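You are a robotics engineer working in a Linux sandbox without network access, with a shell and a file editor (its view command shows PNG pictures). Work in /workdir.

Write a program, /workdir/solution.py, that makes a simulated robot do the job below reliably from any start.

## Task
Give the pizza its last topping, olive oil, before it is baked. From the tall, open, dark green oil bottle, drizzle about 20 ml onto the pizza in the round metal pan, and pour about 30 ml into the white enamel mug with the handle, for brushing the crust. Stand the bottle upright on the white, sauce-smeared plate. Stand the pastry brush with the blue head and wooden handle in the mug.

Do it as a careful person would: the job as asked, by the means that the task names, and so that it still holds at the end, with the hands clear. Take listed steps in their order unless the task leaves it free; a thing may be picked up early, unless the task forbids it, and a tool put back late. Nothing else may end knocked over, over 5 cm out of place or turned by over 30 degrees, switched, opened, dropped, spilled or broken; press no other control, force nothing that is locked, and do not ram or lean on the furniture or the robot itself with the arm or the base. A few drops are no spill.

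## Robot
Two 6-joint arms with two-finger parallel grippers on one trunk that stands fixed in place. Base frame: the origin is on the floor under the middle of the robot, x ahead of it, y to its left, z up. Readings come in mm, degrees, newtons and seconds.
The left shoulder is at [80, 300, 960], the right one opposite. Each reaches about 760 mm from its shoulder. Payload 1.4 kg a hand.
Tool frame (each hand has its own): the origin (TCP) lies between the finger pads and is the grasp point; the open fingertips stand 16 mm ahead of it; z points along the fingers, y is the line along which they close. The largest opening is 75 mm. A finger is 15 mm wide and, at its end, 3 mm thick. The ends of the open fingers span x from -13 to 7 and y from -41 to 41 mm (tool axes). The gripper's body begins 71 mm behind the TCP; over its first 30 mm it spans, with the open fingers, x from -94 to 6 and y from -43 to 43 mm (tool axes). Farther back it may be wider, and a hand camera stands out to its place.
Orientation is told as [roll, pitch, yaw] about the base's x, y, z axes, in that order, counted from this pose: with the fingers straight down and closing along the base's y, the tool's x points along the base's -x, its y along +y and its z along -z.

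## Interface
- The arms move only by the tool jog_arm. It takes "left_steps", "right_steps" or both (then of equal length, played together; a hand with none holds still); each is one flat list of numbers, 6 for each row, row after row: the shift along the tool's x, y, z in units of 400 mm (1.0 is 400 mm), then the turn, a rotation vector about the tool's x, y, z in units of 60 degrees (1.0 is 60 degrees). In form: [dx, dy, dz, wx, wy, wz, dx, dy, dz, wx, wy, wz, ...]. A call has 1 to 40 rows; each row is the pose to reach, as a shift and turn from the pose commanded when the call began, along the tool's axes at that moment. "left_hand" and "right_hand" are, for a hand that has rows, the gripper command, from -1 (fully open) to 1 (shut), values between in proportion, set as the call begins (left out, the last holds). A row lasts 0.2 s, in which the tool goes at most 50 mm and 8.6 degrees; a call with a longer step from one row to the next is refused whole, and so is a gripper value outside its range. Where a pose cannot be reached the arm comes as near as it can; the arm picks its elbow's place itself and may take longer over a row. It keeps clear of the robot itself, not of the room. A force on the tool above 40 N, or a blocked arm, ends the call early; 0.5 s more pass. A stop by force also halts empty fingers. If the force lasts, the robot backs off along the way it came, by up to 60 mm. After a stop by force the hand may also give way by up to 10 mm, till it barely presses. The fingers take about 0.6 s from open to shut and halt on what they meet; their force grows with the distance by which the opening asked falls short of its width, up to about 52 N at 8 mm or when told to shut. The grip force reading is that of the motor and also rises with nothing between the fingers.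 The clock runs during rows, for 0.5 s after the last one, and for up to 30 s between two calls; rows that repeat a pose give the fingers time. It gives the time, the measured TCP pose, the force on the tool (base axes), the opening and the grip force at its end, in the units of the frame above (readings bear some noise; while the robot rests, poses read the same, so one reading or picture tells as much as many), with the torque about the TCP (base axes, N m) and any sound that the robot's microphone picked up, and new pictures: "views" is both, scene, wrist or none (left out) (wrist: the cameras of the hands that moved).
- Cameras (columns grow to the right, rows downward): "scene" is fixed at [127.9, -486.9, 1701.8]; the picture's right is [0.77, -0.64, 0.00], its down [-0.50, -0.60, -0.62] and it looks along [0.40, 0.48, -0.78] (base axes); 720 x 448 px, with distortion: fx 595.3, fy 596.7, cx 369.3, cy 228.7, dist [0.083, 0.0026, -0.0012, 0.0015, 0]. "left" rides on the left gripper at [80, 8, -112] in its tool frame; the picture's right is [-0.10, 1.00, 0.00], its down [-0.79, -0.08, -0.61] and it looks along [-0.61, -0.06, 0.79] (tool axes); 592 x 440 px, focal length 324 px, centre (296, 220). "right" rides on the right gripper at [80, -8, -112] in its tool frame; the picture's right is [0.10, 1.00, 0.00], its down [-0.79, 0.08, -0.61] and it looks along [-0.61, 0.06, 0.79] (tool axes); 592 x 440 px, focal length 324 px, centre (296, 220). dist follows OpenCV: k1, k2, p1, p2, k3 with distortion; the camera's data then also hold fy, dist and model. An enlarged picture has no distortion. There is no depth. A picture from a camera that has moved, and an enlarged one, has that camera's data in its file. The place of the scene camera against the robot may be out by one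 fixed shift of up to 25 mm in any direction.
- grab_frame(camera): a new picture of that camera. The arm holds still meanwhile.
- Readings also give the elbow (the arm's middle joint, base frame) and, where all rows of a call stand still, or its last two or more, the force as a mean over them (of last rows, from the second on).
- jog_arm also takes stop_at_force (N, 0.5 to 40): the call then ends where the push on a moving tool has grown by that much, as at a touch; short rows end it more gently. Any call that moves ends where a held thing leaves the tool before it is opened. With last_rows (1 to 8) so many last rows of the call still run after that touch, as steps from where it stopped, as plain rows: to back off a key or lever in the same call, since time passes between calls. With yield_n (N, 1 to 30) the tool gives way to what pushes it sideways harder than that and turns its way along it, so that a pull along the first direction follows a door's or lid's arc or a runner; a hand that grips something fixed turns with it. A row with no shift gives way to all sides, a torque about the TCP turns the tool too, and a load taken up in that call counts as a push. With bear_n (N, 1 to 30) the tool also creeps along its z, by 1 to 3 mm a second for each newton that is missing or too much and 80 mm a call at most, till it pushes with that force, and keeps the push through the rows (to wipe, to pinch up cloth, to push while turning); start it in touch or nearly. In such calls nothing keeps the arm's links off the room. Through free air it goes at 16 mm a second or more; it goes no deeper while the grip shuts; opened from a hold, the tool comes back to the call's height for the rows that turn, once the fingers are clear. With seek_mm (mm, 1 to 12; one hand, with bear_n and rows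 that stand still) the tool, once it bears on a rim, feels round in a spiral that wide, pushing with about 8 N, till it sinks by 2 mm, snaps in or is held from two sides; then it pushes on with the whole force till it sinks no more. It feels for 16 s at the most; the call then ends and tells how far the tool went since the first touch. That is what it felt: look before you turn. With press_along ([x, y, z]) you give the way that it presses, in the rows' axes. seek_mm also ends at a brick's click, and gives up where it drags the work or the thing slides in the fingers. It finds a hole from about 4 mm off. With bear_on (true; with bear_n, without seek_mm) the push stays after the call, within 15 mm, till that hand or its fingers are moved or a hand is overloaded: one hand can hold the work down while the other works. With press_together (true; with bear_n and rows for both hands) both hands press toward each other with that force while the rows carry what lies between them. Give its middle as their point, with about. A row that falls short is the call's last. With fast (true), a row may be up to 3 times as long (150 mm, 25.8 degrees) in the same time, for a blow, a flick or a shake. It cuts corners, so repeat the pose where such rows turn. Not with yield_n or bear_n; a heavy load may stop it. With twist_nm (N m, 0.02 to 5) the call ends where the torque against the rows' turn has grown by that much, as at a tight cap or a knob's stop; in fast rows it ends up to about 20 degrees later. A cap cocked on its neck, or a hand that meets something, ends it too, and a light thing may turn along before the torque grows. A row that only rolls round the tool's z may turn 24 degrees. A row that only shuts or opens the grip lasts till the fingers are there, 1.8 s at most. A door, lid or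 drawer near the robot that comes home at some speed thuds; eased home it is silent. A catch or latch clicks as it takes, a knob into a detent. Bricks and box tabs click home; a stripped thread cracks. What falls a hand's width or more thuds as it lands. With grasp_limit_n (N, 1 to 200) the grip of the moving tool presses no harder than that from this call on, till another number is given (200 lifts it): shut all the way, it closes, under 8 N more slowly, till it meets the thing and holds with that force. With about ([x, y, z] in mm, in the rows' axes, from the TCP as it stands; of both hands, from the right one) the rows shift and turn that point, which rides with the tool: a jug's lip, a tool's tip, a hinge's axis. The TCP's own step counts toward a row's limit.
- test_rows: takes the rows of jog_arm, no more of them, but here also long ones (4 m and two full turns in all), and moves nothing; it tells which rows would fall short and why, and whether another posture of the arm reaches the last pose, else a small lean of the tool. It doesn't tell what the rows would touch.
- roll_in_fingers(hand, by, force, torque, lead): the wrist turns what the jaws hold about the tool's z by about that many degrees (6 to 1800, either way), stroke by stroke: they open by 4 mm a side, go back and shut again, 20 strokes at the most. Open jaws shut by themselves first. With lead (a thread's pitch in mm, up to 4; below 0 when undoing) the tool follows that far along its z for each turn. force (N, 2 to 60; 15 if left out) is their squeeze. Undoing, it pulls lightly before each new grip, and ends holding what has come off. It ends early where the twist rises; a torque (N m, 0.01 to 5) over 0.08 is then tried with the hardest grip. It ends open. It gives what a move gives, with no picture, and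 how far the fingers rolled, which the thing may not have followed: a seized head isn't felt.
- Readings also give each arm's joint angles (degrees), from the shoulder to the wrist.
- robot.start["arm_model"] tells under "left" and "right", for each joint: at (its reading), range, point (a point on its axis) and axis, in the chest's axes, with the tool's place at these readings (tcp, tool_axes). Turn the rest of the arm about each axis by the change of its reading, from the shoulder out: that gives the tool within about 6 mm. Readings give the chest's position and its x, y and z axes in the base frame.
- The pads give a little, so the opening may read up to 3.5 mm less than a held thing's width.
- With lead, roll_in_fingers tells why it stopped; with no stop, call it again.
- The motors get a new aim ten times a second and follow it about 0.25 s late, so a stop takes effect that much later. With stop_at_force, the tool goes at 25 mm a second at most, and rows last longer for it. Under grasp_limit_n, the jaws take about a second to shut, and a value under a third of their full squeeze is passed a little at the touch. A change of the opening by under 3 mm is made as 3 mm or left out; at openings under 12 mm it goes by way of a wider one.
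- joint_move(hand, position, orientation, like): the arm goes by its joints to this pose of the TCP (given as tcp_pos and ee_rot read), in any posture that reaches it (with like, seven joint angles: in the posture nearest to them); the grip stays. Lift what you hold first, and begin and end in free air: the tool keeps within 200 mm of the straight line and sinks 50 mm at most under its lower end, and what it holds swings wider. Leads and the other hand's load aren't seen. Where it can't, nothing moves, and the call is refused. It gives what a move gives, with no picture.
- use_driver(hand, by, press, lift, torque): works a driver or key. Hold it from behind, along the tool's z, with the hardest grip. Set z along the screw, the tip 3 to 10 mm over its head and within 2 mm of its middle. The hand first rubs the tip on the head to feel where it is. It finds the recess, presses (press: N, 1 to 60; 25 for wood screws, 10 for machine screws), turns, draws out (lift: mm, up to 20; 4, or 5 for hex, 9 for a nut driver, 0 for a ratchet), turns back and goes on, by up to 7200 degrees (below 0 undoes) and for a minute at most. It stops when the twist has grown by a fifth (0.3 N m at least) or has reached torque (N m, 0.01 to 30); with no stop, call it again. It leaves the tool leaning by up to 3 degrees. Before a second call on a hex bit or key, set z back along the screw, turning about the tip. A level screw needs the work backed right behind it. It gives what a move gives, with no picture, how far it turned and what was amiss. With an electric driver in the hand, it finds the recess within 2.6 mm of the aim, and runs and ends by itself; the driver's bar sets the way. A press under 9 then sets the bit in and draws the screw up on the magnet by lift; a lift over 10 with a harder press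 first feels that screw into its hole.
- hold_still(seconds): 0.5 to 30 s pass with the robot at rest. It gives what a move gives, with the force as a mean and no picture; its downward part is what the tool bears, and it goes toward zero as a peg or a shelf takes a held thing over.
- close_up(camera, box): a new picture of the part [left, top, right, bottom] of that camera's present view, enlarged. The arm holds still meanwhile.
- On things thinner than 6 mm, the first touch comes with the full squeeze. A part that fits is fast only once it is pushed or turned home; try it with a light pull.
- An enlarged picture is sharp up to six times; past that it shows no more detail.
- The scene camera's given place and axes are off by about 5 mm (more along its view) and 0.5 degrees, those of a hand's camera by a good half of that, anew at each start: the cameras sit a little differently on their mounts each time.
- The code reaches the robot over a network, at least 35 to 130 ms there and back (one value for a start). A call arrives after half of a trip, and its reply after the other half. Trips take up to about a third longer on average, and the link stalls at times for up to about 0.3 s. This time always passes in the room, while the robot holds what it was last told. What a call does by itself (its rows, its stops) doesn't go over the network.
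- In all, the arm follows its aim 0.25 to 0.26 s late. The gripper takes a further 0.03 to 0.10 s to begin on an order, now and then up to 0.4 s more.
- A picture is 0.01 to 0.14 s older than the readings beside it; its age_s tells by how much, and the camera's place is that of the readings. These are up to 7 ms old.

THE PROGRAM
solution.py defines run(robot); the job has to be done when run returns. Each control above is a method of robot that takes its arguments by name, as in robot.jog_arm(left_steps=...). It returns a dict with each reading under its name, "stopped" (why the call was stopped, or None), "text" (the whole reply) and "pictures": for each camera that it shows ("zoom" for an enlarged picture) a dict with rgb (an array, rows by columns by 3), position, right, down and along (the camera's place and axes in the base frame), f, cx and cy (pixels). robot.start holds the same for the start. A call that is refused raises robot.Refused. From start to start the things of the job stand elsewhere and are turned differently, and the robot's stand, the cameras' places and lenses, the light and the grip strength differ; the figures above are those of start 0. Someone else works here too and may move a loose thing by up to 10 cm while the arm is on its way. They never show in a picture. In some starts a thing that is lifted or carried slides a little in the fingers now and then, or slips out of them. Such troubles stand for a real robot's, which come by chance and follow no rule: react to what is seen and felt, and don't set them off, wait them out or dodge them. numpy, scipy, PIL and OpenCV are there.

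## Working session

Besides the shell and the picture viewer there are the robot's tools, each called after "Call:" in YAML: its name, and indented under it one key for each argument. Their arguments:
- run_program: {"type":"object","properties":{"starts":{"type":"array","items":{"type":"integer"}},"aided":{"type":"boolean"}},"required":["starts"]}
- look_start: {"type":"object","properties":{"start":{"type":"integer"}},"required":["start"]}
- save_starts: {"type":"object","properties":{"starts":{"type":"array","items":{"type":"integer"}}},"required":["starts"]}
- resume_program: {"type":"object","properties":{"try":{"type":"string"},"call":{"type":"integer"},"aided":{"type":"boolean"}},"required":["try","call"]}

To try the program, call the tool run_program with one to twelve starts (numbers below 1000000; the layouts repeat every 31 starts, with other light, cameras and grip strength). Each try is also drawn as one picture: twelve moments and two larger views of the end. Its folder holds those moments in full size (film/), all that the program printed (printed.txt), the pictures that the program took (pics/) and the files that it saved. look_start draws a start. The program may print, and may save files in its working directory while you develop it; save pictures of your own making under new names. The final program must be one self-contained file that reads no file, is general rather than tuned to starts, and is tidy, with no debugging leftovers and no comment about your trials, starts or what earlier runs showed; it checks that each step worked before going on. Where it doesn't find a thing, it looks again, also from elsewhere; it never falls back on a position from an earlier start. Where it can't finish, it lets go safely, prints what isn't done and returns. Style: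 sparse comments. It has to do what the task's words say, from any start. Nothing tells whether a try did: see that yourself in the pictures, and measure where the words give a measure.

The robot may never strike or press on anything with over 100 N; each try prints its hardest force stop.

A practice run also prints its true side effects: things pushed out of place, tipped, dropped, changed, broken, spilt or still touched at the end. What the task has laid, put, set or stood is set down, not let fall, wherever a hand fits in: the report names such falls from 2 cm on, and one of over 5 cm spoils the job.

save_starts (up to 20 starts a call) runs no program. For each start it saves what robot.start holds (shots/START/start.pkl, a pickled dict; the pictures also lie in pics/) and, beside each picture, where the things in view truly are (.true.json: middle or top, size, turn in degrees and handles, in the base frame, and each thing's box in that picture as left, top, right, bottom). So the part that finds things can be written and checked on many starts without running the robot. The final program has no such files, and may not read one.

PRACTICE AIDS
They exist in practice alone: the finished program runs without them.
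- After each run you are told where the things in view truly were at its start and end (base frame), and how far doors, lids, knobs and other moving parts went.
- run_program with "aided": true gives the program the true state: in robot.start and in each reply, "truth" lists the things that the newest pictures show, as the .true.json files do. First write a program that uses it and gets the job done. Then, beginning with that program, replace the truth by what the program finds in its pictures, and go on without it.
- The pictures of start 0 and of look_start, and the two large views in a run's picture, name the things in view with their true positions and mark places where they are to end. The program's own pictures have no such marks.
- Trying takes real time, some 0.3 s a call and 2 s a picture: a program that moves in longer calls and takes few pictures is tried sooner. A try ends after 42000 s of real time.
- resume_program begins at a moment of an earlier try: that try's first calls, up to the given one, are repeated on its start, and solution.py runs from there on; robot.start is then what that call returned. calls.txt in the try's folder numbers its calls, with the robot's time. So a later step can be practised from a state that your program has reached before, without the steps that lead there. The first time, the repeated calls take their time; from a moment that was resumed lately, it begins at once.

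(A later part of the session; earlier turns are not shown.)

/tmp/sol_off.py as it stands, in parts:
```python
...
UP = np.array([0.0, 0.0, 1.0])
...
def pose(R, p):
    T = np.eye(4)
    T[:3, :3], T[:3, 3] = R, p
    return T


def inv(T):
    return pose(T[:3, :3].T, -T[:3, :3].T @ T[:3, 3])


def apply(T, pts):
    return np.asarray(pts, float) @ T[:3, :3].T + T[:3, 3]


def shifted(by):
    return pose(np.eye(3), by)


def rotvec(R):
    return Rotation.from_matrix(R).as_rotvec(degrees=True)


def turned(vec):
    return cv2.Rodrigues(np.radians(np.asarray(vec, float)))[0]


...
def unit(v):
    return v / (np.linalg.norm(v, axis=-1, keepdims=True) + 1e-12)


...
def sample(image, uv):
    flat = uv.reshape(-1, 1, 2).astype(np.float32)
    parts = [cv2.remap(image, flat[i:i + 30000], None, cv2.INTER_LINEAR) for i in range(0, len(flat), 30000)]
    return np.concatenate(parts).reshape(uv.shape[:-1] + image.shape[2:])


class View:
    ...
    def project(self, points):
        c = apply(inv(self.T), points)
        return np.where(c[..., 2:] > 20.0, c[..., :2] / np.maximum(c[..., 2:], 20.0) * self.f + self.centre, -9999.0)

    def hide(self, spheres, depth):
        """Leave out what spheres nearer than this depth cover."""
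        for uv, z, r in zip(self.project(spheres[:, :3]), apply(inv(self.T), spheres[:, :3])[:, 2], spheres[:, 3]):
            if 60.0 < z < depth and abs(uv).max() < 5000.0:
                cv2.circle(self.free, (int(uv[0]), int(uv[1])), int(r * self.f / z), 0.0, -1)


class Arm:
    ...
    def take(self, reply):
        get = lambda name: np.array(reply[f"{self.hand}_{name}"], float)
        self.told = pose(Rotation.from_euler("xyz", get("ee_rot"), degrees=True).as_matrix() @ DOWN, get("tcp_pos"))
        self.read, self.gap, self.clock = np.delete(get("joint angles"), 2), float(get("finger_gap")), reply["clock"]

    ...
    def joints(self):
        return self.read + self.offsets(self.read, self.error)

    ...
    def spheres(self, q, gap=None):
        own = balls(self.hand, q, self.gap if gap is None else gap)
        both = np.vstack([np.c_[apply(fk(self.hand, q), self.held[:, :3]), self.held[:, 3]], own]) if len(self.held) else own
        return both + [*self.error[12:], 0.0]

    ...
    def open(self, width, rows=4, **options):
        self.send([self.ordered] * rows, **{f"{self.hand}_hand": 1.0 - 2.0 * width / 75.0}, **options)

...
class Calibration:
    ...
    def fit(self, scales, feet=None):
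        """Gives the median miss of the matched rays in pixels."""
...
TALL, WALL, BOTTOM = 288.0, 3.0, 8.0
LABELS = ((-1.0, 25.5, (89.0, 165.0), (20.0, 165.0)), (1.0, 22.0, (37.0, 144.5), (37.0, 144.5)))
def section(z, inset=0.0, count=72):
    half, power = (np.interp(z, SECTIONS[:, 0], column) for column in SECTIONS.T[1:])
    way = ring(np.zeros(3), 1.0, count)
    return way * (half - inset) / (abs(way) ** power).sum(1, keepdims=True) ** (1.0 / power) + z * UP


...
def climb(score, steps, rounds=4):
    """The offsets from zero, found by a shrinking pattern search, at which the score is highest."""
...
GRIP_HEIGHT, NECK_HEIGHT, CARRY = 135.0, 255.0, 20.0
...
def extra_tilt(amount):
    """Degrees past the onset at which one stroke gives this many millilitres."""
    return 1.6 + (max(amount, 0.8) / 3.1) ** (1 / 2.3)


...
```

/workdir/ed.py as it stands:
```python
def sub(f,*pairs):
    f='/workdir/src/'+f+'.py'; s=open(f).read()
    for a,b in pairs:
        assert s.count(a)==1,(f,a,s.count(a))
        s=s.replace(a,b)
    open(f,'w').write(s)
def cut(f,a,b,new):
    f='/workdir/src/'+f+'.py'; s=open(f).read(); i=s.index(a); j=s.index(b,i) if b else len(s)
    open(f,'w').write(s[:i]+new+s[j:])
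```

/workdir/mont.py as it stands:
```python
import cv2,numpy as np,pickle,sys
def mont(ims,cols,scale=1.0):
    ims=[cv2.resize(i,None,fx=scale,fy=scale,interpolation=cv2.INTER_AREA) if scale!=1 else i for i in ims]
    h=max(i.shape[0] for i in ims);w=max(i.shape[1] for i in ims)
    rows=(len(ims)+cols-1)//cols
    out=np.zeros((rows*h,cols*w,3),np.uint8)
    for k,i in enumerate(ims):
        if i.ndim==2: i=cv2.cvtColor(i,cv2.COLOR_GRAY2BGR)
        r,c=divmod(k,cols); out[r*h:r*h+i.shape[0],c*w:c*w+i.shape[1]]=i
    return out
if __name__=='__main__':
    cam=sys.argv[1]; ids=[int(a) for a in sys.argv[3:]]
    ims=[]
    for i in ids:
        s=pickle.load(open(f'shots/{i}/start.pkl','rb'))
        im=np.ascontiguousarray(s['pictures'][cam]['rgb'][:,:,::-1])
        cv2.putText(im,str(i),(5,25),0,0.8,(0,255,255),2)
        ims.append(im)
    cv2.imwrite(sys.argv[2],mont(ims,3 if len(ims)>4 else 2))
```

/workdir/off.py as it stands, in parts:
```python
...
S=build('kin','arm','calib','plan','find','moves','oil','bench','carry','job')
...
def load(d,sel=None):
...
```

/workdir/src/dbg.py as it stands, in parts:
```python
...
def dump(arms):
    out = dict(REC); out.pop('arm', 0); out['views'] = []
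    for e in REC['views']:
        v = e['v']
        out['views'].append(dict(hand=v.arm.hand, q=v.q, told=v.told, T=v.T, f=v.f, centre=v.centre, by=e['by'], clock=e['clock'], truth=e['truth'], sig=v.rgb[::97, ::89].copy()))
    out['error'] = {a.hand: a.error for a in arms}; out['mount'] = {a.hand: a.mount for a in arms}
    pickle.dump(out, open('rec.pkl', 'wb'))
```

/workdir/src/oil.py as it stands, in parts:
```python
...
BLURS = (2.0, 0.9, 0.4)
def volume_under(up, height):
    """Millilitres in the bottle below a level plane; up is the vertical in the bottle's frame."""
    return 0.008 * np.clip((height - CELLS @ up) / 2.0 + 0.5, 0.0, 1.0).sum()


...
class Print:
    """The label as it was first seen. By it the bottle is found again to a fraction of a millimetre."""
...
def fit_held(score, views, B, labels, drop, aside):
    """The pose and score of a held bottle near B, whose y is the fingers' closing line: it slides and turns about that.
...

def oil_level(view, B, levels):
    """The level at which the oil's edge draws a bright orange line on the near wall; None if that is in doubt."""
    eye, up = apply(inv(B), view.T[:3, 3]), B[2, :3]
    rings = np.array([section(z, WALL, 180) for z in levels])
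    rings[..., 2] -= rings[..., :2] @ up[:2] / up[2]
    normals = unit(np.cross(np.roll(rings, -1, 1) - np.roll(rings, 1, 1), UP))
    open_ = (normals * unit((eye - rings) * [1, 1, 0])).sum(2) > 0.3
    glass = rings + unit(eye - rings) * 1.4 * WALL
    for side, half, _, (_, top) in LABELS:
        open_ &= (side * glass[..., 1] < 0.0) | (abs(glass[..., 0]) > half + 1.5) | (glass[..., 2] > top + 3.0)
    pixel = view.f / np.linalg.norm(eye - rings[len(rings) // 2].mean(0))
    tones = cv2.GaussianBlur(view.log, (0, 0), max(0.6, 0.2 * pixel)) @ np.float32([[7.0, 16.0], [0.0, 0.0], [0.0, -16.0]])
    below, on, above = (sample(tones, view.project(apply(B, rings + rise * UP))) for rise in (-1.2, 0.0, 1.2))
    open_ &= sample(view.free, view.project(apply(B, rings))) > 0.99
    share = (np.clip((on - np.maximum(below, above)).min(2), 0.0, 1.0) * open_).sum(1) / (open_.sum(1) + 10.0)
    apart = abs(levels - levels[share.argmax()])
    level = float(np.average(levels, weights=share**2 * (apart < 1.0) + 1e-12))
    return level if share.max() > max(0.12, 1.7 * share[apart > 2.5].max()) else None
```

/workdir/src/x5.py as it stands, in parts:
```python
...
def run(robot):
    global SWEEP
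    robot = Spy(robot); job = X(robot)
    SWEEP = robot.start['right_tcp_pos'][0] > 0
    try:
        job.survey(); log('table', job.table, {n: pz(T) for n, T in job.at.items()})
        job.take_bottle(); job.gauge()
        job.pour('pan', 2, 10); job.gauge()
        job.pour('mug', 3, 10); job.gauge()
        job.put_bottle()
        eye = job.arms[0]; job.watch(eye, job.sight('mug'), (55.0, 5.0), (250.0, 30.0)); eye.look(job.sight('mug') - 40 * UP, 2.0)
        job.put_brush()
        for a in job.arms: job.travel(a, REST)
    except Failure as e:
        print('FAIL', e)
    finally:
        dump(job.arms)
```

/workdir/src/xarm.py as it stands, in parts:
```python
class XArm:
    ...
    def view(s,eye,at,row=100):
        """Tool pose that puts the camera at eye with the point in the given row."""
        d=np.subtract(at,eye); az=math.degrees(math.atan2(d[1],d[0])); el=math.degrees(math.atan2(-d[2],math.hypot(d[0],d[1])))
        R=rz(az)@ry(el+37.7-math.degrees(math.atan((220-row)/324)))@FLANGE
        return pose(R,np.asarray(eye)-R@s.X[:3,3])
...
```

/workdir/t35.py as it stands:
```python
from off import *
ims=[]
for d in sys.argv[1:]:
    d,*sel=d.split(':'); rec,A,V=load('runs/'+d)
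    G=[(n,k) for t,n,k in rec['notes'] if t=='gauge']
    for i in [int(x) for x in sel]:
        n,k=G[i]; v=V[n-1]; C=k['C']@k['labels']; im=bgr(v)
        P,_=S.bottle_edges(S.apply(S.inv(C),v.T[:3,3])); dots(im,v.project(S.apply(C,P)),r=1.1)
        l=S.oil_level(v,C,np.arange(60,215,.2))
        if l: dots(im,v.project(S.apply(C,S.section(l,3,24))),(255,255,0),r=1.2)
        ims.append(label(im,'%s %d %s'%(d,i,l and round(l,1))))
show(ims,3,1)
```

View /workdir/v/a.png

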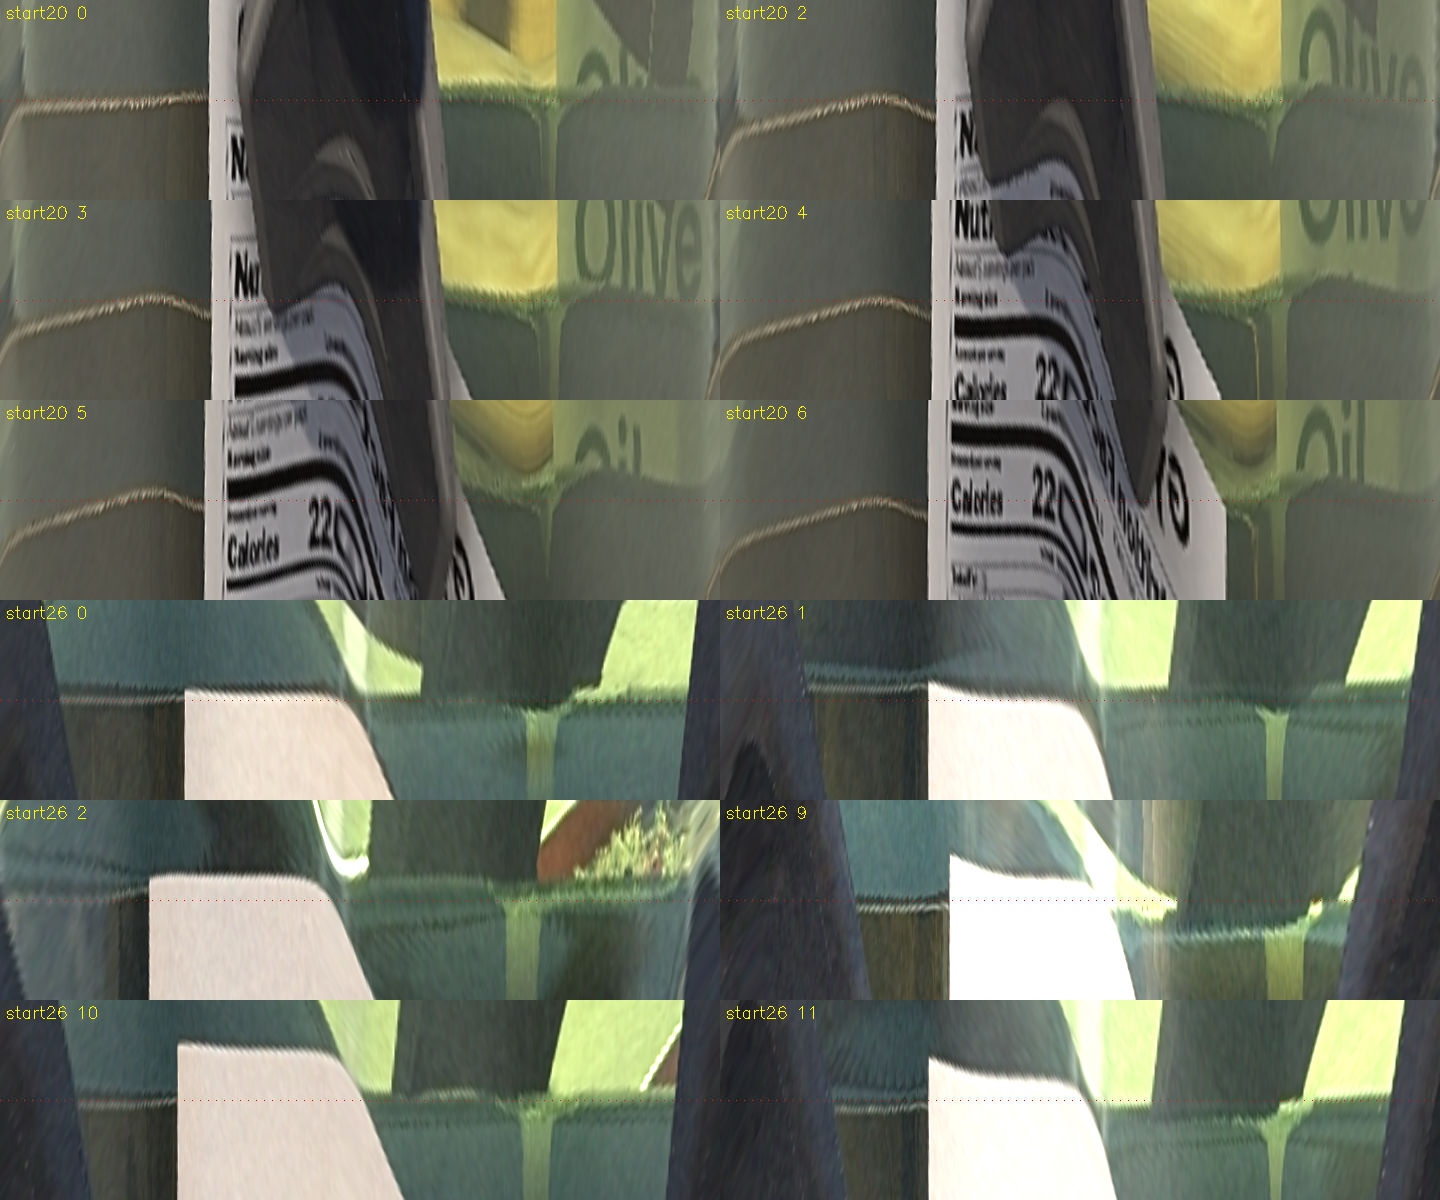

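```bash
cd /workdir; python t35.py 014_start20:0:2:5; grep -E "fit_held |pick" runs/014_start20/log.txt | cut -c1-150
```

```text
pick ('left', 'bottle', True, 27.0) n22 c54 cpu1.8
pick ('right', 'bottle', True, 61.7) n28 c85 cpu2.1
fit_held ('', array([ 1.5, -2.5, -8.2]), array([0. , 2.2, 2.4]), np.float64(0.4)) n30 c91 cpu1.3
fit_held ('', array([ -4.8,   0. , -19.1]), array([-0. ,  3.8, -1.6]), np.float64(0.9)) n33 c102 cpu0.2
pick ('right', 'bottle', True, 62.8) n39 c131 cpu1.9
fit_held ('', array([ 2.1, -3.5, -9. ]), array([0.2, 2.8, 0.8]), np.float64(0.33)) n41 c137 cpu1.4
fit_held ('', array([-2.6,  0. ,  0.3]), array([-0.4,  0.6, -3.8]), np.float64(0.85)) n44 c148 cpu0.2
fit_held ('', array([ 2.6,  0.1, -2.5]), array([ 0.5, -3.4, -1.1]), np.float64(0.88)) n47 c159 cpu0.2
fit_held ('', array([ 0.8, -0.3, -4.7]), array([-0.2,  0.7, -0.3]), np.float64(0.89)) n50 c170 cpu0.2
fit_held ('', array([ 1.1,  0.1, -2.2]), array([ 0.5, -4.3, -0. ]), np.float64(0.87)) n53 c181 cpu0.2
pick ('left', 'brush', True, 16.5) n59 c213 cpu0.3
```

View /workdir/v/a.png

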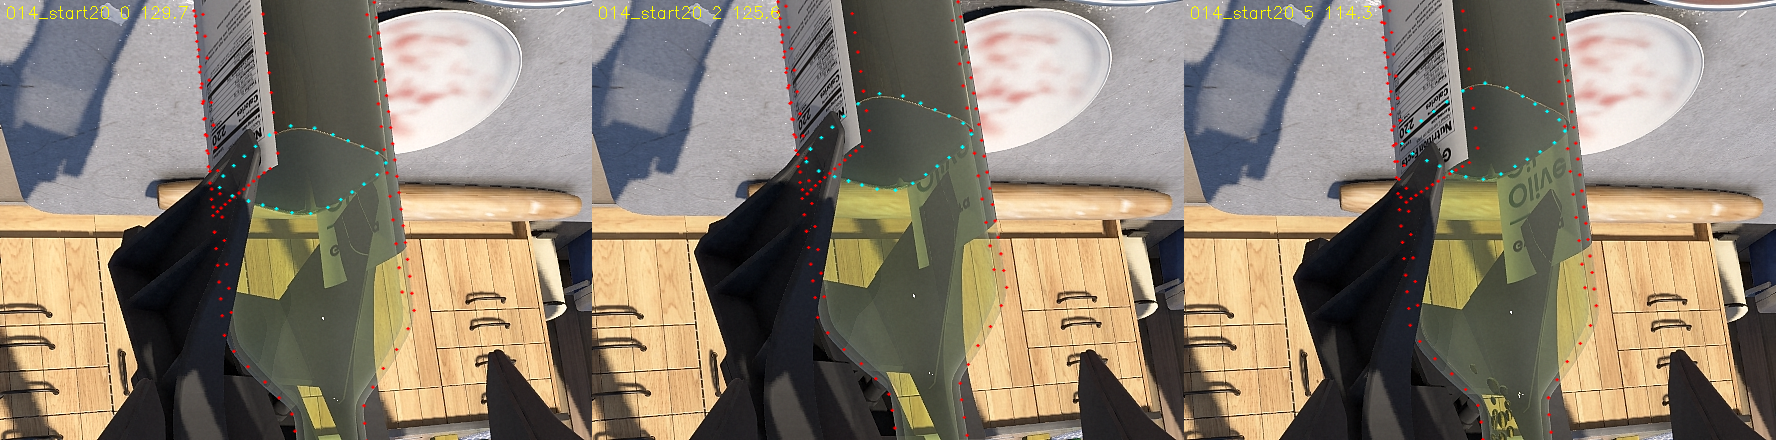

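```bash
cd /workdir; python - <<'E'
from ed import sub,cut
cut('oil',"def fit_held(",None,'''def fit_held(score, views, B, labels, drop, loose):
    """The pose and score of a held bottle near B, whose y is the fingers' closing line: it slides and turns about that.

    It is sought up to drop mm lower; if loose, also a little along y and spun about its own axis."""
    moved = lambda x: B @ shifted(GRIP_HEIGHT * UP + x[:3]) @ pose(turned(x[3:]), np.zeros(3)) @ shifted(-GRIP_HEIGHT * UP)
    slides = np.array(list(itertools.product(range(-12, 13, 3), (0, -3, 3) if loose else [0], range(-drop, 10, 3))), float)
    starts, leeway = [], [3.0, 0.7, 6.0] if loose else [0.7, 0.7, 1.5]
    for turn, spin in itertools.product(np.arange(-12.0, 13.0, 3.0), (0.0, -7.0, 7.0) if loose else [0.0]):
        values = score(views, moved(np.array([0, 0, 0, 0, turn, spin])) @ labels, BLURS[0], slides @ B[:3, :3].T)
        values -= 0.001 * (np.linalg.norm(slides, axis=1) + 2.0 * abs(turn) + abs(spin))
        starts.append((values.max(), np.r_[slides[values.argmax()], 0.0, turn, spin]))
    fits = []
    for _, x in sorted(starts, key=lambda start: -start[0])[:3]:
        for blur in BLURS:
            def agreement(step):
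                y = x + step
                return score(views, moved(y) @ labels, blur)[0] - 0.004 * ((y[[1, 3, 5]] / leeway) ** 2).sum()
            step, value = climb(agreement, blur * np.array([1.0, 1.0, 1.0, 0.3, 0.5, 1.0]), 3)
            x = x + step
        fits.append((moved(x), value))
    return max(fits, key=lambda fit: fit[1])


def oil_level(view, B, levels):
    """The level at which a bright line on the near wall parts brown oil from its bluer surface; None if that is in doubt."""
    eye, up = apply(inv(B), view.T[:3, 3]), B[2, :3]
    rings = np.array([section(z, WALL, 180) for z in levels])
    rings[..., 2] -= rings[..., :2] @ up[:2] / up[2]
    normals = unit(np.cross(np.roll(rings, -1, 1) - np.roll(rings, 1, 1), UP))
    open_ = (normals * unit((eye - rings) * [1, 1, 0])).sum(2) > 0.3
    glass = rings + unit(eye - rings) * 1.4 * WALL
    for side, half, _, (_, top) in LABELS:
        open_ &= (side * glass[..., 1] < 0.0) | (abs(glass[..., 0]) > half + 1.5) | (glass[..., 2] > top + 4.0)
    open_ &= sample(view.free, view.project(apply(B, rings))) > 0.99
    tones = cv2.GaussianBlur(view.log, (0, 0), max(0.6, 0.2 * view.f / np.linalg.norm(eye - GRIP_HEIGHT * UP)))
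    oil, below, on, above, top = (sample(tones, view.project(apply(B, rings + rise * UP))) for rise in (-1.8, -1.0, 0.0, 1.0, 2.6))
    mean = lambda values: (values * open_).sum(1) / (open_.sum(1) + 10.0)
    line = mean(np.clip((on - np.maximum(below, above)) @ [10.0, 2.0, 0.0], 0.0, 1.0))
    line -= np.median(line)
    score = line * (0.5 + mean(np.clip((top - oil) @ [-12.0, 6.0, 6.0], -0.4, 1.0)))
    apart = abs(levels - levels[score.argmax()])
    level = float(np.average(levels, weights=np.maximum(line, 0.0) ** 2 * (apart < 0.9) + 1e-12))
    return level if score.max() > max(0.07, 2.0 * score[apart > 1.1].max()) else None
''')
sub('job',("self.frame, 45, 0.7)","self.frame, 45, False)"),("self.frame, 30, 3.0)","self.frame, 30, True)"))
E
cat > t47.py <<'E'
# replay gauges
from off import *
import re
src=open('src/oil.py').read(); exec(src[src.index('def oil_level'):].replace('def oil_level','def oil_dbg').replace("    return level if","    return level,score.max(),score[apart>1.1].max(),line.max(),open_.sum(1)[score.argmax()]\n    return level if"),S.__dict__)
ims=[]
for d in sys.argv[1:]:
  for d in sorted(glob.glob('runs/'+d)):
    rec,A,V=load(d); G=[(n,k) for t,n,k in rec['notes'] if t=='gauge']; P=None; print(d); D=np.eye(4)
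    for i,(n,k) in enumerate(G):
        v=V[n-1]; first=V[n-2].by[:3]==v.by[:3] and V[n-2].f<400 and V[n-2].clock==v.clock and v.f>400
        views=[V[n-2],v] if first else [v]
        e=v.arm; o=A[e is A[0]]
        # hide the holder's fingers as the program does
        tool=[c for c in rec['calls'] if c[2].get('clock')==v.clock or 0]
        j=max(j for j,c in enumerate(rec['calls']) if o.hand+'_tcp_pos' in c[2] and c[2]['clock']<=v.clock+1e-6 ) if 0 else None
        r=[c[2] for c in rec['calls'] if o.hand+'_tcp_pos' in c[2] and c[0]=='jog_arm' and o.hand+'_steps' in c[1] and c[2]['clock']<=v.clock+12]
        r=min(r,key=lambda r:np.linalg.norm(np.array(r[o.hand+'_tcp_pos'])-S.apply(k['B'],135*S.UP))+.1*abs(r['clock']-v.clock)); o.take(r)
        for w in views: w.hide(o.spheres(o.joints()),S.apply(S.inv(w.T),S.apply(k['B'],150*S.UP))[2])
        t=time.time()
        if first: C,sc=S.fit_held(S.bottle_score,views,k['B'],k['labels'],30,True)
        else: C,sc=S.fit_held(P.score,views,k['B']@D,k['labels'],45,False)
        D=S.inv(k['C'])@C
        if first and (P is None or S.oil_level(v,C@k['labels'],np.arange(70,215,.2))): P=S.Print(v,C@k['labels'])
        l=S.oil_dbg(v,C@k['labels'],np.arange(70,215,.2)); ok=S.oil_level(v,C@k['labels'],np.arange(70,215,.2))
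        print(' ',i,'F' if first else ' ','sc%.2f'%sc,S.apply(S.inv(k['B'])@C,135*S.UP)-135*S.UP,S.rotvec((S.inv(k['B'])@C)[:3,:3]),'L%.2f s%.2f 2nd%.2f line%.2f n%d'%l,'V%.1f'%S.volume_under(S.UP,l[0]),'' if ok else 'NONE','t%.1f'%(time.time()-t))
E
python t47.py '014_*'
```

```text
runs/014_start0
  0 F sc0.37 [ 1.  -3.  -2.9] [-0.   1.8  0.5] L152.30 s0.98 2nd0.08 line0.76 n71 V434.1  t2.2
  1   sc0.90 [ -4.6  -0.6 -14.9] [-0.3  2.9 -1. ] L150.00 s0.75 2nd0.07 line0.66 n58 V427.1  t0.5
  2   sc0.91 [-2.4 -3.  -2.8] [ 0.2 -0.5 -0.3] L145.71 s0.39 2nd0.04 line0.40 n36 V414.2  t0.5
  3   sc0.91 [ 0.2 -2.2 -0.5] [ 0.  -0.1  0.2] L141.64 s0.40 2nd0.04 line0.40 n37 V402.0  t0.4
  4   sc0.92 [-1.7 -2.4 -7.3] [-0.1  0.4  0.3] L137.25 s1.01 2nd0.03 line0.77 n44 V388.8  t0.5
  5   sc0.91 [ -1.8  -1.8 -13.3] [ 0.  -1.1 -0.1] L137.12 s1.00 2nd0.04 line0.76 n44 V388.4  t0.5
runs/014_start19
  0 F sc0.39 [-2.5 -0.7 -4.3] [-0.1  1.1  2.6] L173.14 s0.73 2nd0.05 line0.61 n82 V496.7  t2.3
  1   sc0.91 [ 2.   2.  -2.6] [ 0.7 -0.7  0.7] L171.19 s0.79 2nd0.05 line0.64 n82 V490.9  t0.4
  2   sc0.90 [ 2.1  2.  -1.1] [ 0.5 -0.9  0.9] L169.17 s0.86 2nd0.05 line0.66 n73 V484.8  t0.4
  3   sc0.90 [ 2.5  1.8 -0.8] [ 0.5 -0.5  0.8] L165.93 s1.04 2nd0.04 line0.78 n69 V475.0  t0.6
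  4   sc0.91 [ 5.5  1.6 -0. ] [ 0.4 -0.8  1.1] L162.96 s0.90 2nd0.04 line0.72 n73 V466.1  t0.4
  5   sc0.91 [ 2.5  1.5 -1.6] [ 0.6 -0.6  0.9] L160.05 s0.93 2nd0.04 line0.74 n69 V457.4  t0.4
  6   sc0.91 [ 2.2  1.3 -1.3] [ 0.7 -0.9  1.1] L157.88 s0.87 2nd0.05 line0.71 n69 V450.8  t0.4
  7   sc0.90 [ 1.6  1.8 -1.6] [ 0.5 -0.9  0.9] L155.86 s0.87 2nd0.06 line0.68 n69 V444.8  t0.4
runs/014_start20
  0 F sc0.39 [ 0.7 -3.3 -8.6] [0.2 2.1 2.9] L129.61 s0.80 2nd0.03 line0.68 n45 V365.8  t2.4
  1   sc0.88 [ -5.8  -0.6 -19.5] [ 0.   3.7 -1.5] L126.24 s0.70 2nd0.03 line0.65 n45 V355.7  t0.5
  2 F sc0.36 [ 2.1 -3.2 -9.1] [0.5 2.7 5.9] L125.39 s0.70 2nd0.03 line0.64 n45 V353.1  t2.7
  3   sc0.87 [-2.8 -0.  -0.1] [-0.1  0.7  1.5] L121.58 s0.78 2nd0.03 line0.68 n45 V341.7  t0.7
  4   sc0.86 [ 3.4  0.5 -2.4] [ 0.5 -3.   4.6] L117.43 s0.73 2nd0.02 line0.65 n45 V329.2  t0.4
  5   sc0.87 [ 2.1  0.8 -3.9] [-0.1  0.9  5.6] L114.07 s0.65 2nd0.04 line0.62 n44 V319.0  t0.4
  6   sc0.85 [ 2.7  1.5 -1.2] [ 0.3 -3.7  5.7] L110.23 s0.66 2nd0.07 line0.61 n45 V307.5  t0.4
runs/014_start24
  0 F sc0.43 [-0.1  1.   5.2] [0.5 1.8 0.3] L135.96 s0.95 2nd0.11 line0.72 n44 V384.9  t2.7
  1 F sc0.37 [ 1.4  0.4 -0.4] [ 0.5 -0.5  0.9] L136.48 s0.29 2nd0.04 line0.23 n41 V386.5  t2.4
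  2 F sc0.42 [3.7 0.  0.3] [ 0.3  0.4 -0.7] L136.14 s0.88 2nd0.04 line0.67 n48 V385.4  t2.6
  3 F sc0.35 [-2.5  0.3 -0.7] [ 0.8 -0.7  1.7] L135.82 s0.27 2nd0.09 line0.24 n32 V384.5  t2.3
  4 F sc0.40 [2.6 2.3 2.7] [ 0.2  0.  -0.5] L136.74 s0.93 2nd0.08 line0.71 n45 V387.2  t2.7
  5 F sc0.37 [-2.6  1.3 -1.1] [0.6 0.4 0.5] L136.02 s0.23 2nd0.04 line0.19 n41 V385.1  t2.1
  6 F sc0.42 [ 0.4  0.4 -0.4] [ 0.4  1.2 -0.7] L136.08 s0.92 2nd0.05 line0.70 n48 V385.3  t2.3
  7 F sc0.36 [-1.4  0.9 -0.2] [ 0.7 -0.1 -0. ] L136.45 s0.30 2nd0.07 line0.27 n34 V386.4  t2.4
runs/014_start26
  0 F sc0.46 [0.4 0.8 1.9] [ 0.7  1.6 -1.6] L162.01 s0.74 2nd0.08 line0.62 n34 V463.2  t2.0
  1 F sc0.41 [-1.5 -1.7 -0.8] [ 0.3 -0.2 -1.4] L162.16 s0.69 2nd0.17 line0.63 n25 V463.7  t3.1
  2 F sc0.45 [ 0.6 -2.  -1.1] [ 0.2 -0.4 -2.7] L163.97 s0.49 2nd0.23 line0.45 n33 V469.2  t2.8
  3 F sc0.48 [ 0.8 -1.   3.1] [ 0.3  1.  -1.5] L162.37 s0.27 2nd0.11 line0.49 n45 V464.3  t2.3
  4 F sc0.43 [1.4 0.1 1.9] [ 0.   0.7 -1.8] L162.32 s0.62 2nd0.08 line0.57 n40 V464.2  t2.4
  5 F sc0.43 [-0.5 -0.1  2.6] [ 0.4  1.1 -1. ] L162.22 s0.49 2nd0.13 line0.48 n43 V463.9  t2.3
  6   sc0.90 [ 2.6 -0.2 -3.3] [-0.1 -0.4 -0.3] L160.30 s0.60 2nd0.18 line0.52 n27 V458.1  t0.5
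  7   sc0.81 [-4.1 -0.1 -3.1] [-0.2 -1.1  0.8] L160.99 s0.37 2nd0.25 line0.37 n36 V460.2 NONE t0.6
  8   sc0.71 [2.  0.9 2.9] [ 0.6  0.9 -1.1] L160.43 s0.38 2nd0.11 line0.52 n36 V458.5  t0.7
  9   sc0.77 [ 3.  -0.5 -6.2] [ 0.3  1.  -0.3] L158.43 s0.66 2nd0.12 line0.54 n27 V452.5  t0.4
  10   sc0.81 [-2.4 -0.1 -3.2] [-0.1 -0.2 -0.8] L158.56 s0.62 2nd0.20 line0.54 n26 V452.9  t0.5
  11   sc0.87 [-0.9  0.3  1.8] [ 0.4  0.4 -0.3] L158.50 s0.61 2nd0.06 line0.54 n23 V452.7  t0.5
  12   sc0.80 [ 0.2 -0.1 -1.7] [-0.1 -0.3  0.1] L158.65 s0.26 2nd0.18 line0.30 n36 V453.2 NONE t0.5
  13   sc0.82 [ 1.2 -0.4  3.9] [ 1.   1.2 -1.1] L158.16 s0.65 2nd0.10 line0.57 n26 V451.7  t0.5
  14   sc0.85 [ 3.3 -1.3  0.6] [ 0.3  0.8 -0.4] L158.25 s0.61 2nd0.08 line0.53 n26 V451.9  t0.5
  15   sc0.90 [-1.5 -1.3  0.6] [-0.1 -0.3  0.5] L158.54 s0.52 2nd0.09 line0.49 n25 V452.8  t0.5
  16   sc0.82 [-0.4 -1.1 -2.1] [-0.3 -0.7  0.6] L159.10 s0.27 2nd0.16 line0.28 n36 V454.5 NONE t0.5
runs/014_start5
  0 F sc0.39 [-1.5 -3.2 -1.7] [-0.1  0.2  3.3] L129.90 s0.74 2nd0.03 line0.67 n42 V366.7  t2.2
  1   sc0.91 [-3.8  0.2 -1.9] [ 0.2 -0.1  0. ] L127.41 s0.60 2nd0.03 line0.57 n42 V359.2  t0.4
  2   sc0.91 [-0.   0.2  0.9] [0.1 0.  0.7] L126.04 s0.66 2nd0.04 line0.61 n42 V355.1  t0.4
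  3   sc0.88 [-0.1  0.2 -0.2] [-0.1 -0.   0.3] L121.76 s0.60 2nd0.04 line0.55 n42 V342.2  t0.4
  4   sc0.86 [ 3.  -0.3  1.1] [-0.2  0.1  0.8] L117.41 s0.55 2nd0.03 line0.54 n42 V329.1  t0.8
  5   sc0.87 [-0.5 -0.5 -0.6] [ 0.3 -0.1  0.9] L114.92 s0.57 2nd0.06 line0.56 n41 V321.6  t0.5
  6   sc0.85 [-0.5 -0.5 -0.4] [ 0.3 -0.2  0.9] L112.11 s0.56 2nd0.06 line0.55 n42 V313.1  t0.4
```

```bash
cd /workdir; sed -i 's/max(0.07, 2.0 \* score/max(0.07, 2.4 * score/' src/oil.py; cat > t48.py <<'E'
# repeatability of gauges under perturbed priors
from off import *
rng=np.random.default_rng(0)
def prep(d):
    rec,A,V=load(d); out=[]
    for n,k in [(n,k) for t,n,k in rec['notes'] if t=='gauge']:
        v=V[n-1]; first=V[n-2].by[:3]==v.by[:3] and V[n-2].f<400 and V[n-2].clock==v.clock and v.f>400
        views=[V[n-2],v] if first else [v]; o=A[v.arm is A[0]]
        r=[c[2] for c in rec['calls'] if o.hand+'_tcp_pos' in c[2] and c[0]=='jog_arm' and o.hand+'_steps' in c[1] and c[2]['clock']<=v.clock+12]
        r=min(r,key=lambda r:np.linalg.norm(np.array(r[o.hand+'_tcp_pos'])-S.apply(k['B'],135*S.UP))+.1*abs(r['clock']-v.clock)); o.take(r)
        for w in views: w.hide(o.spheres(o.joints()),S.apply(S.inv(w.T),S.apply(k['B'],150*S.UP))[2])
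        out.append((first,views,k,o.tool()))
    return out
def jig(B,s): return B@S.shifted(135*S.UP+rng.normal(0,1,3)*[1.5,.5,1.5]*s)@S.pose(S.turned(rng.normal(0,1,3)*[.3,.7,.7]*s),np.zeros(3))@S.shifted(-135*S.UP)
if __name__=='__main__':
 for d in sys.argv[1:]:
  for d in sorted(glob.glob('runs/'+d)):
    G=prep(d); R=[]; X=[]
    for rep in range(4):
        row=[]; xs=[]
        for first,views,k,tool in G:
            if first: C,sc=S.fit_held(S.bottle_score,views,jig(k['B'],1),k['labels'],30,True); P=S.Print(views[-1],C@k['labels'])
            else: C,sc=S.fit_held(P.score,views,tool@seen,k['labels'],45,False)
            seen=S.inv(tool)@C; xs.append(np.r_[S.apply(S.inv(k['C'])@C,135*S.UP)-135*S.UP,S.rotvec((S.inv(k['C'])@C)[:3,:3]),sc*100])
            l=S.oil_level(views[-1],C@k['labels'],np.arange(70,215,.2)); row.append(S.volume_under(S.UP,l) if l else np.nan)
        R.append(row); X.append(xs); print(d[5:],'%.1f'%row[0],row[0]-np.array(row[1:]),xs[0],xs[-1],flush=True)
E
python t48.py 014_start0 014_start19 014_start5
```

```text
014_start0 434.1 [ 7.7 20.9 31.9 45.4 46.4] [-0.1 -0.1  0.1 -0.2  0.3  0.1 37. ] [ 2.   2.2  2.2 -0.4  0.9  0.2 88.5]
014_start0 434.2 [ 7.2 20.  31.1 44.5 46.6] [-0.3 -0.2 -0.1 -0.2  0.2  0.  36.8] [ 0.5  0.5  0.8 -0.4  0.6  0.3 90.5]
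014_start0 434.2 [ 7.7 20.  31.4 45.  46.3] [-0.2 -0.3 -0.2 -0.  -0.   0.1 37.1] [ 1.3  1.4  1.4 -0.2  0.5  0.2 89.4]
014_start0 434.2 [ 7.6 20.5 31.3 44.5 46.2] [-0.2 -0.2 -0.2  0.2 -0.2  0.1 37.2] [ 1.6  1.8  1.8  0.   0.4  0.1 88.9]
014_start19 497.7 [ 5.8 11.8 21.8 29.7 40.1 46.3 51.9] [ 2.6  2.1 -1.   0.2 -0.6  1.  38.9] [ 2.4  1.7 -1.6  0.5 -0.6  1.  90.7]
014_start19 494.9 [ 5.8 12.  21.9 30.  40.4 46.9 52.7] [ 1.9  1.5 -0.4  0.1 -0.4  1.2 38.8] [ 2.3  1.7 -0.3  0.2 -0.4  1.4 90.3]
014_start19 496.6 [ 5.9 11.9 21.7 29.4 39.7 46.2 51.4] [ 2.2  1.7 -1.1  0.7 -1.2  1.  39.2] [ 1.9  1.2 -1.9  1.1 -1.2  1.2 90.4]
014_start19 494.8 [ 5.9 12.1 22.1 30.2 40.4 46.8 52.5] [ 1.8  1.4 -0.4 -0.  -0.2  1.1 39. ] [ 1.5  1.  -0.9  0.1 -0.1  1.1 90.5]
014_start5 366.8 [ 7.5 11.4 24.9 37.7 45.2 53.1] [ 0.2  0.2  0.2 -0.1  0.2  0.8 38.4] [-0.3 -0.6 -0.5  0.2  0.1  1.1 85.3]
014_start5 366.8 [ 7.5 11.4 23.8 37.3 44.4 53.8] [ 0.2  0.1  0.2 -0.1  0.1  0.7 38.4] [-0.6 -0.6 -0.5  0.2  0.   0.8 85.1]
014_start5 366.8 [ 7.5 11.4 24.1 37.3 44.5 53.5] [-0.1 -0.1 -0.   0.  -0.   0.8 38.7] [-0.7 -0.9 -0.7  0.3 -0.1  1.1 85.3]
014_start5 366.6 [ 7.6 11.5 24.9 37.7 45.3 53.5] [-0.4 -0.3 -0.2 -0.2  0.3  0.9 37.9] [-0.8 -1.  -0.8  0.1  0.2  1.2 85.4]
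```

```bash
cd /workdir; python - <<'E'
from ed import sub,cut
sub('oil',("""    fits = []
    for _, x in sorted(starts, key=lambda start: -start[0])[:3]:
        for blur in BLURS:
            def agreement(step):
                y = x + step
                return score(views, moved(y) @ labels, blur)[0] - 0.004 * ((y[[1, 3, 5]] / leeway) ** 2).sum()
            step, value = climb(agreement, blur * np.array([1.0, 1.0, 1.0, 0.3, 0.5, 1.0]), 3)
            x = x + step
""","""    ray = unit(apply(inv(B), views[-1].T[:3, 3]) - GRIP_HEIGHT * UP)
    fits, ways = [], np.vstack([np.diag([1.0, 1.0, 1.0, 0.3, 0.5, 1.0]), np.r_[2.0 * ray, 0.0, 0.0, 0.0]])
    for _, x in sorted(starts, key=lambda start: -start[0])[:3]:
        for blur in BLURS:
            def agreement(step):
                y = x + step @ ways
                return score(views, moved(y) @ labels, blur)[0] - 0.004 * ((y[[1, 3, 5]] / leeway) ** 2).sum()
            step, value = climb(agreement, [blur] * len(ways), 4)
            x = x + step @ ways
"""))
E
python t48.py 014_start0 014_start19 014_start5 014_start20
```

```text
014_start0 434.2 [ 7.8 20.1 32.  45.2 46.4] [-0.1 -0.1 -0.  -0.1  0.1  0.1 37.2] [ 1.9  2.1  2.1 -0.3  0.7  0.1 88.5]
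014_start0 434.2 [ 7.4 19.8 31.8 45.  46.4] [ 0.1  0.1  0.1 -0.1  0.   0.  36.8] [ 2.1  2.3  2.2 -0.3  0.7  0.1 88.5]
014_start0 434.1 [ 7.3 19.8 31.8 45.2 46.5] [-0.1 -0.1  0.  -0.1  0.1  0.  37.1] [ 1.7  1.8  1.9 -0.4  0.7  0.2 89. ]
014_start0 434.2 [ 7.8 20.2 32.1 45.2 46.5] [-0.1 -0.1 -0.1  0.2 -0.2  0.1 37.2] [ 2.2  2.4  2.4 -0.   0.6  0.3 87.8]
014_start19 495.2 [ 6.1 12.5 22.5 30.7 40.7 46.8 52.7] [ 1.7  1.3 -0.5 -0.1 -0.1  1.  39.1] [ 1.7  1.1 -0.8  0.1 -0.   1.1 90.7]
014_start19 494.9 [ 6.1 12.4 22.5 30.5 41.1 47.  52.7] [ 1.8  1.3 -0.5  0.  -0.3  1.1 38.8] [ 2.2  1.5 -0.4  0.1 -0.1  1.1 90.6]
014_start19 491.9 [ 6.  12.3 22.4 30.9 41.2 47.7 53.1] [ 1.5  1.1  0.1  0.5 -0.9  1.1 38.7] [ 2.6  1.8  0.8  0.5 -0.8  1.3 90.4]
014_start19 494.8 [ 6.1 12.3 22.4 30.5 41.  46.9 52.7] [ 1.6  1.2 -0.5  0.1 -0.3  1.1 39. ] [ 1.8  1.2 -0.6  0.2 -0.3  1.2 90.7]
014_start5 366.7 [ 7.2 11.5 24.2 37.2 44.8 53.4] [ 0.2  0.2  0.3 -0.1  0.1  0.8 38.4] [ 0.8  0.4  0.6  0.1  0.2  1.1 86.2]
014_start5 367.5 [ 7.2 11.5 24.4 37.1 44.7 53.1] [-0.1 -0.2 -0.2  0.2 -0.2  0.8 38.6] [ 0.3 -0.2 -0.1  0.3 -0.1  1.2 86.1]
014_start5 366.7 [ 7.3 11.4 24.  37.1 44.7 53.6] [ 0.2  0.1  0.3 -0.1  0.1  0.8 38.8] [ 0.1 -0.1  0.1  0.1  0.1  1.  85.4]
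014_start5 366.5 [ 7.4 11.6 24.2 37.2 44.7 53.5] [ 0.4  0.3  0.5 -0.2  0.2  0.8 38.3] [ 0.5  0.2  0.4 -0.   0.2  1.1 85.9]
014_start20 367.0 [10.5 15.8 27.6 40.  50.5 62.3] [ 0.3  0.3  0.1 -0.3  0.3  0.3 39.9] [-0.  -0.1  0.  -0.1  1.1  5.6 83.7]
014_start20 366.7 [10.3 15.  27.  39.4 49.9 61.8] [-0.1 -0.1 -0.1  0.2 -0.2  0.7 39.9] [ 0.9  0.8  0.7 -0.5  1.2  5.7 84.5]
014_start20 362.1 [10.7 11.  23.  35.3 45.9 57.8] [-1.  -0.7  0.5 -0.8  1.2  0.3 38.5] [-0.  -0.1  0.1 -0.3  1.2  5.5 83.8]
014_start20 366.5 [10.5 15.6 27.4 39.7 50.1 61.9] [ 0.1  0.1  0.1  0.1 -0.1  0.6 39.9] [ 0.6  0.4  0.6 -0.2  0.9  5.6 84.3]
```

```bash
cd /workdir; cat > t49.py <<'E'
from t48 import *
D=[]
for d in sorted(glob.glob('runs/014_*')):
    if '24' in d[-2:]: continue
    rec=pickle.load(open(d+'/rec.pkl','rb')); G=prep(d); vols=[]; P=None
    ns=[n for t,n,k in rec['notes'] if t=='gauge']
    for (first,views,k,tool),n in zip(G,ns):
        if first: C,sc=S.fit_held(S.bottle_score,views,k['B'],k['labels'],30,True); P=S.Print(views[-1],C@k['labels'])
        else: C,sc=S.fit_held(P.score,views,tool@seen,k['labels'],45,False)
        seen=S.inv(tool)@C; l=S.oil_level(views[-1],C@k['labels'],np.arange(70,215,.2))
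        if l: vols.append((n,S.volume_under(S.UP,l),seen))
    for t,n,k in rec['notes']:
        if t!='stroke': continue
        a=[v for v in vols if v[0]<=n][-1]; b=[v for v in vols if v[0]>n][0]
        D.append(dict(k,start=d[9:],amount=a[1]-b[1],V=a[1],seen0=a[2],seen1=b[2]))
pickle.dump(D,open('/tmp/strokes.pkl','wb'))
E
python t49.py; cat > t50.py <<'E'
from off import *
np.set_printoptions(precision=2)
for k in pickle.load(open('/tmp/strokes.pkl','rb')):
    m=135*S.UP; sl=S.apply(S.inv(k['seen0'])@k['seen1'],m)-m; tr=S.rotvec((S.inv(k['seen0'])@k['seen1'])[:3,:3])
    print(k['start'][5:],k['name'],'V%.0f t%.1f sp%.0f ex%.2f late%.2f aft%.2f'%(k['V'],k['tilt'],k['spin'],k['extra'],k['late'],k['after']),'-> %.1f'%k['amount'],'off %.2f'%(k['extra']-S.extra_tilt(k['amount'])),'gz%.0f'%S.inv(k['inside'])[2,3],'sl%.0f tr%.1f'%(sl[2],tr[1]),'q',k['q'].round(0),'o',k['off'].round(1),'roll%.2f'%k['roll'])
E
python t50.py
```

```text
0 pan V434 t86.3 sp-90 ex3.06 late1.43 aft1.80 -> 7.3 off 0.01 gz138 sl-14 tr2.8 q [ 24.  78.  51. -37. 137. -75.] o [ 0.1  1.6  0.6  0.3 -0.2 -0.4] roll-1.07
0 pan V427 t86.3 sp-90 ex2.85 late0.37 aft0.13 -> 12.6 off -0.59 gz150 sl11 tr-3.1 q [ 18.  67.  76. -51. 103. -77.] o [-0.1  1.5  0.9 -0.4 -0.5 -0.6] roll-1.05
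0 mug V414 t87.1 sp-75 ex3.24 late0.81 aft0.53 -> 12.0 off -0.16 gz150 sl4 tr-0.1 q [ 38.  24. 149. -62. 133. -68.] o [ 0.   0.6 -0.1 -0.2  0.4 -0.5] roll-1.09
0 mug V402 t87.2 sp-75 ex3.04 late1.29 aft0.47 -> 13.4 off -0.45 gz150 sl-18 tr4.2 q [ 39.  23. 149. -61. 133. -67.] o [ 0.2  0.5  0.1  0.3  0.3 -0.8] roll-1.09
0 mug V389 t87.1 sp-75 ex2.49 late1.27 aft0.53 -> 1.2 off 0.22 gz155 sl-1 tr-1.3 q [ 39.  23. 149. -61. 134. -67.] o [ 0.2  1.   0.2 -0.4  0.5 -0.8] roll-1.09
19 pan V497 t84.6 sp-90 ex3.06 late0.92 aft1.01 -> 5.9 off 0.13 gz139 sl-2 tr0.1 q [ 26.  79.  49. -36. 133. -74.] o [ 0.2  1.2  0.9 -1.  -0.2 -0.5] roll-1.05
19 pan V491 t84.9 sp-90 ex3.12 late0.30 aft0.24 -> 6.3 off 0.16 gz139 sl0 tr-0.1 q [ 18.  66.  79. -53. 102. -75.] o [ 0.2  1.6  0.4 -0.9  0.2 -0.5] roll-1.05
19 pan V484 t85.2 sp-90 ex3.19 late0.77 aft0.77 -> 10.0 off -0.07 gz139 sl0 tr0.2 q [ 22.  74.  60. -43. 118. -75.] o [ 0.1  1.4  0.5 -0.6 -0.1 -0.6] roll-1.05
19 mug V474 t85.9 sp-75 ex3.59 late0.41 aft-0.07 -> 7.6 off 0.51 gz139 sl5 tr-0.6 q [ 46.  32. 136. -60. 114. -74.] o [ 0.   0.8  0.  -1.   0.2 -0.5] roll-1.09
19 mug V467 t86.2 sp-75 ex3.55 late0.70 aft0.15 -> 10.5 off 0.25 gz139 sl-4 tr0.4 q [ 46.  32. 136. -60. 114. -74.] o [ 0.1  1.   0.1 -1.1  0.4 -0.6] roll-1.09
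19 mug V456 t86.1 sp-75 ex3.18 late0.71 aft0.41 -> 6.1 off 0.23 gz139 sl-0 tr-0.0 q [ 46.  31. 136. -60. 114. -74.] o [-0.   0.7  0.  -0.4  0.3 -0.7] roll-1.09
19 mug V450 t86.0 sp-75 ex2.93 late0.80 aft0.37 -> 6.0 off 0.00 gz139 sl0 tr0.0 q [ 46.  31. 136. -60. 114. -74.] o [ 0.2  1.  -0.1 -0.5  0.5 -0.6] roll-1.09
20 pan V367 t88.2 sp-90 ex3.06 late1.32 aft1.75 -> 10.4 off -0.24 gz143 sl-9 tr1.7 q [ 27.  79.  51. -39. 137. -78.] o [ 0.1  2.   0.1  0.8 -0.3 -0.1] roll-1.07
20 pan V351 t88.1 sp-90 ex2.79 late0.63 aft0.41 -> 12.0 off -0.61 gz144 sl9 tr-1.9 q [ 23.  66.  78. -54. 121. -78.] o [ 0.1  1.6  0.3 -0.8 -0.2 -0.5] roll-1.07
20 mug V339 t88.9 sp-82 ex3.23 late0.58 aft0.43 -> 12.3 off -0.19 gz144 sl-9 tr-0.4 q [ 54.  41. 126. -65. 136. -74.] o [ 0.2  1.   0.3 -0.9  0.1 -0.5] roll-1.08
20 mug V327 t89.0 sp-75 ex2.91 late0.04 aft-0.41 -> 10.6 off -0.39 gz146 sl-6 tr0.7 q [ 47.  39. 121. -55. 108. -80.] o [ 0.1  1.   0.3 -0.5 -0.  -0.1] roll-1.12
20 mug V316 t89.0 sp-75 ex2.74 late0.14 aft-0.03 -> 12.0 off -0.66 gz151 sl1 tr-4.7 q [ 47.  38. 122. -55. 107. -80.] o [ 0.2  1.2  0.4 -0.8  0.3 -0.1] roll-1.12
26 pan V464 t85.5 sp82 ex3.06 late0.93 aft0.58 -> 6.4 off 0.09 gz136 sl-7 tr-0.9 q [ -7.  34. 138. -61. 153. -60.] o [ 0.   0.7 -0.1 -0.6  0.6 -0.9] roll-1.09
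26 pan V457 t85.8 sp75 ex3.22 late0.94 aft0.43 -> 3.7 off 0.54 gz137 sl-14 tr0.1 q [-12.  21. 157. -66. 134. -66.] o [-0.   0.6  0.2 -1.   0.7 -0.8] roll-1.12
5 pan V367 t88.1 sp-90 ex3.06 late1.29 aft0.97 -> 7.2 off 0.02 gz135 sl-2 tr-0.1 q [ 20.  73.  61. -43. 139. -78.] o [-0.1  1.6 -0.1  0.3 -0.4 -0.6] roll-1.09
5 pan V359 t88.3 sp-90 ex2.99 late0.45 aft0.56 -> 4.3 off 0.23 gz139 sl3 tr-0.1 q [ 16.  69.  69. -47. 124. -78.] o [ 0.1  1.6  0.2 -0.3  0.  -0.2] roll-1.09
5 pan V355 t88.7 sp-90 ex3.33 late1.03 aft0.48 -> 12.9 off -0.12 gz139 sl-2 tr-0.0 q [ 20.  75.  56. -41. 139. -78.] o [ 0.1  1.   0.7 -0.9  0.  -0.7] roll-1.09
5 mug V342 t89.4 sp-75 ex3.59 late0.33 aft0.07 -> 12.7 off 0.15 gz139 sl1 tr0.1 q [ 40.  35. 127. -58. 108. -81.] o [-0.1  0.6  0.2 -0.4 -0.1 -0.4] roll-1.12
5 mug V330 t89.4 sp-75 ex3.23 late0.36 aft0.07 -> 7.7 off 0.15 gz137 sl-0 tr-0.0 q [ 40.  34. 128. -58. 108. -81.] o [ 0.1  1.  -0.  -0.5  0.3 -0.4] roll-1.12
5 mug V322 t89.7 sp-75 ex3.36 late0.40 aft-0.09 -> 8.7 off 0.19 gz137 sl0 tr-0.1 q [ 40.  34. 128. -58. 108. -81.] o [-0.   0.9  0.3 -0.7  0.2 -0.3] roll-1.12
```

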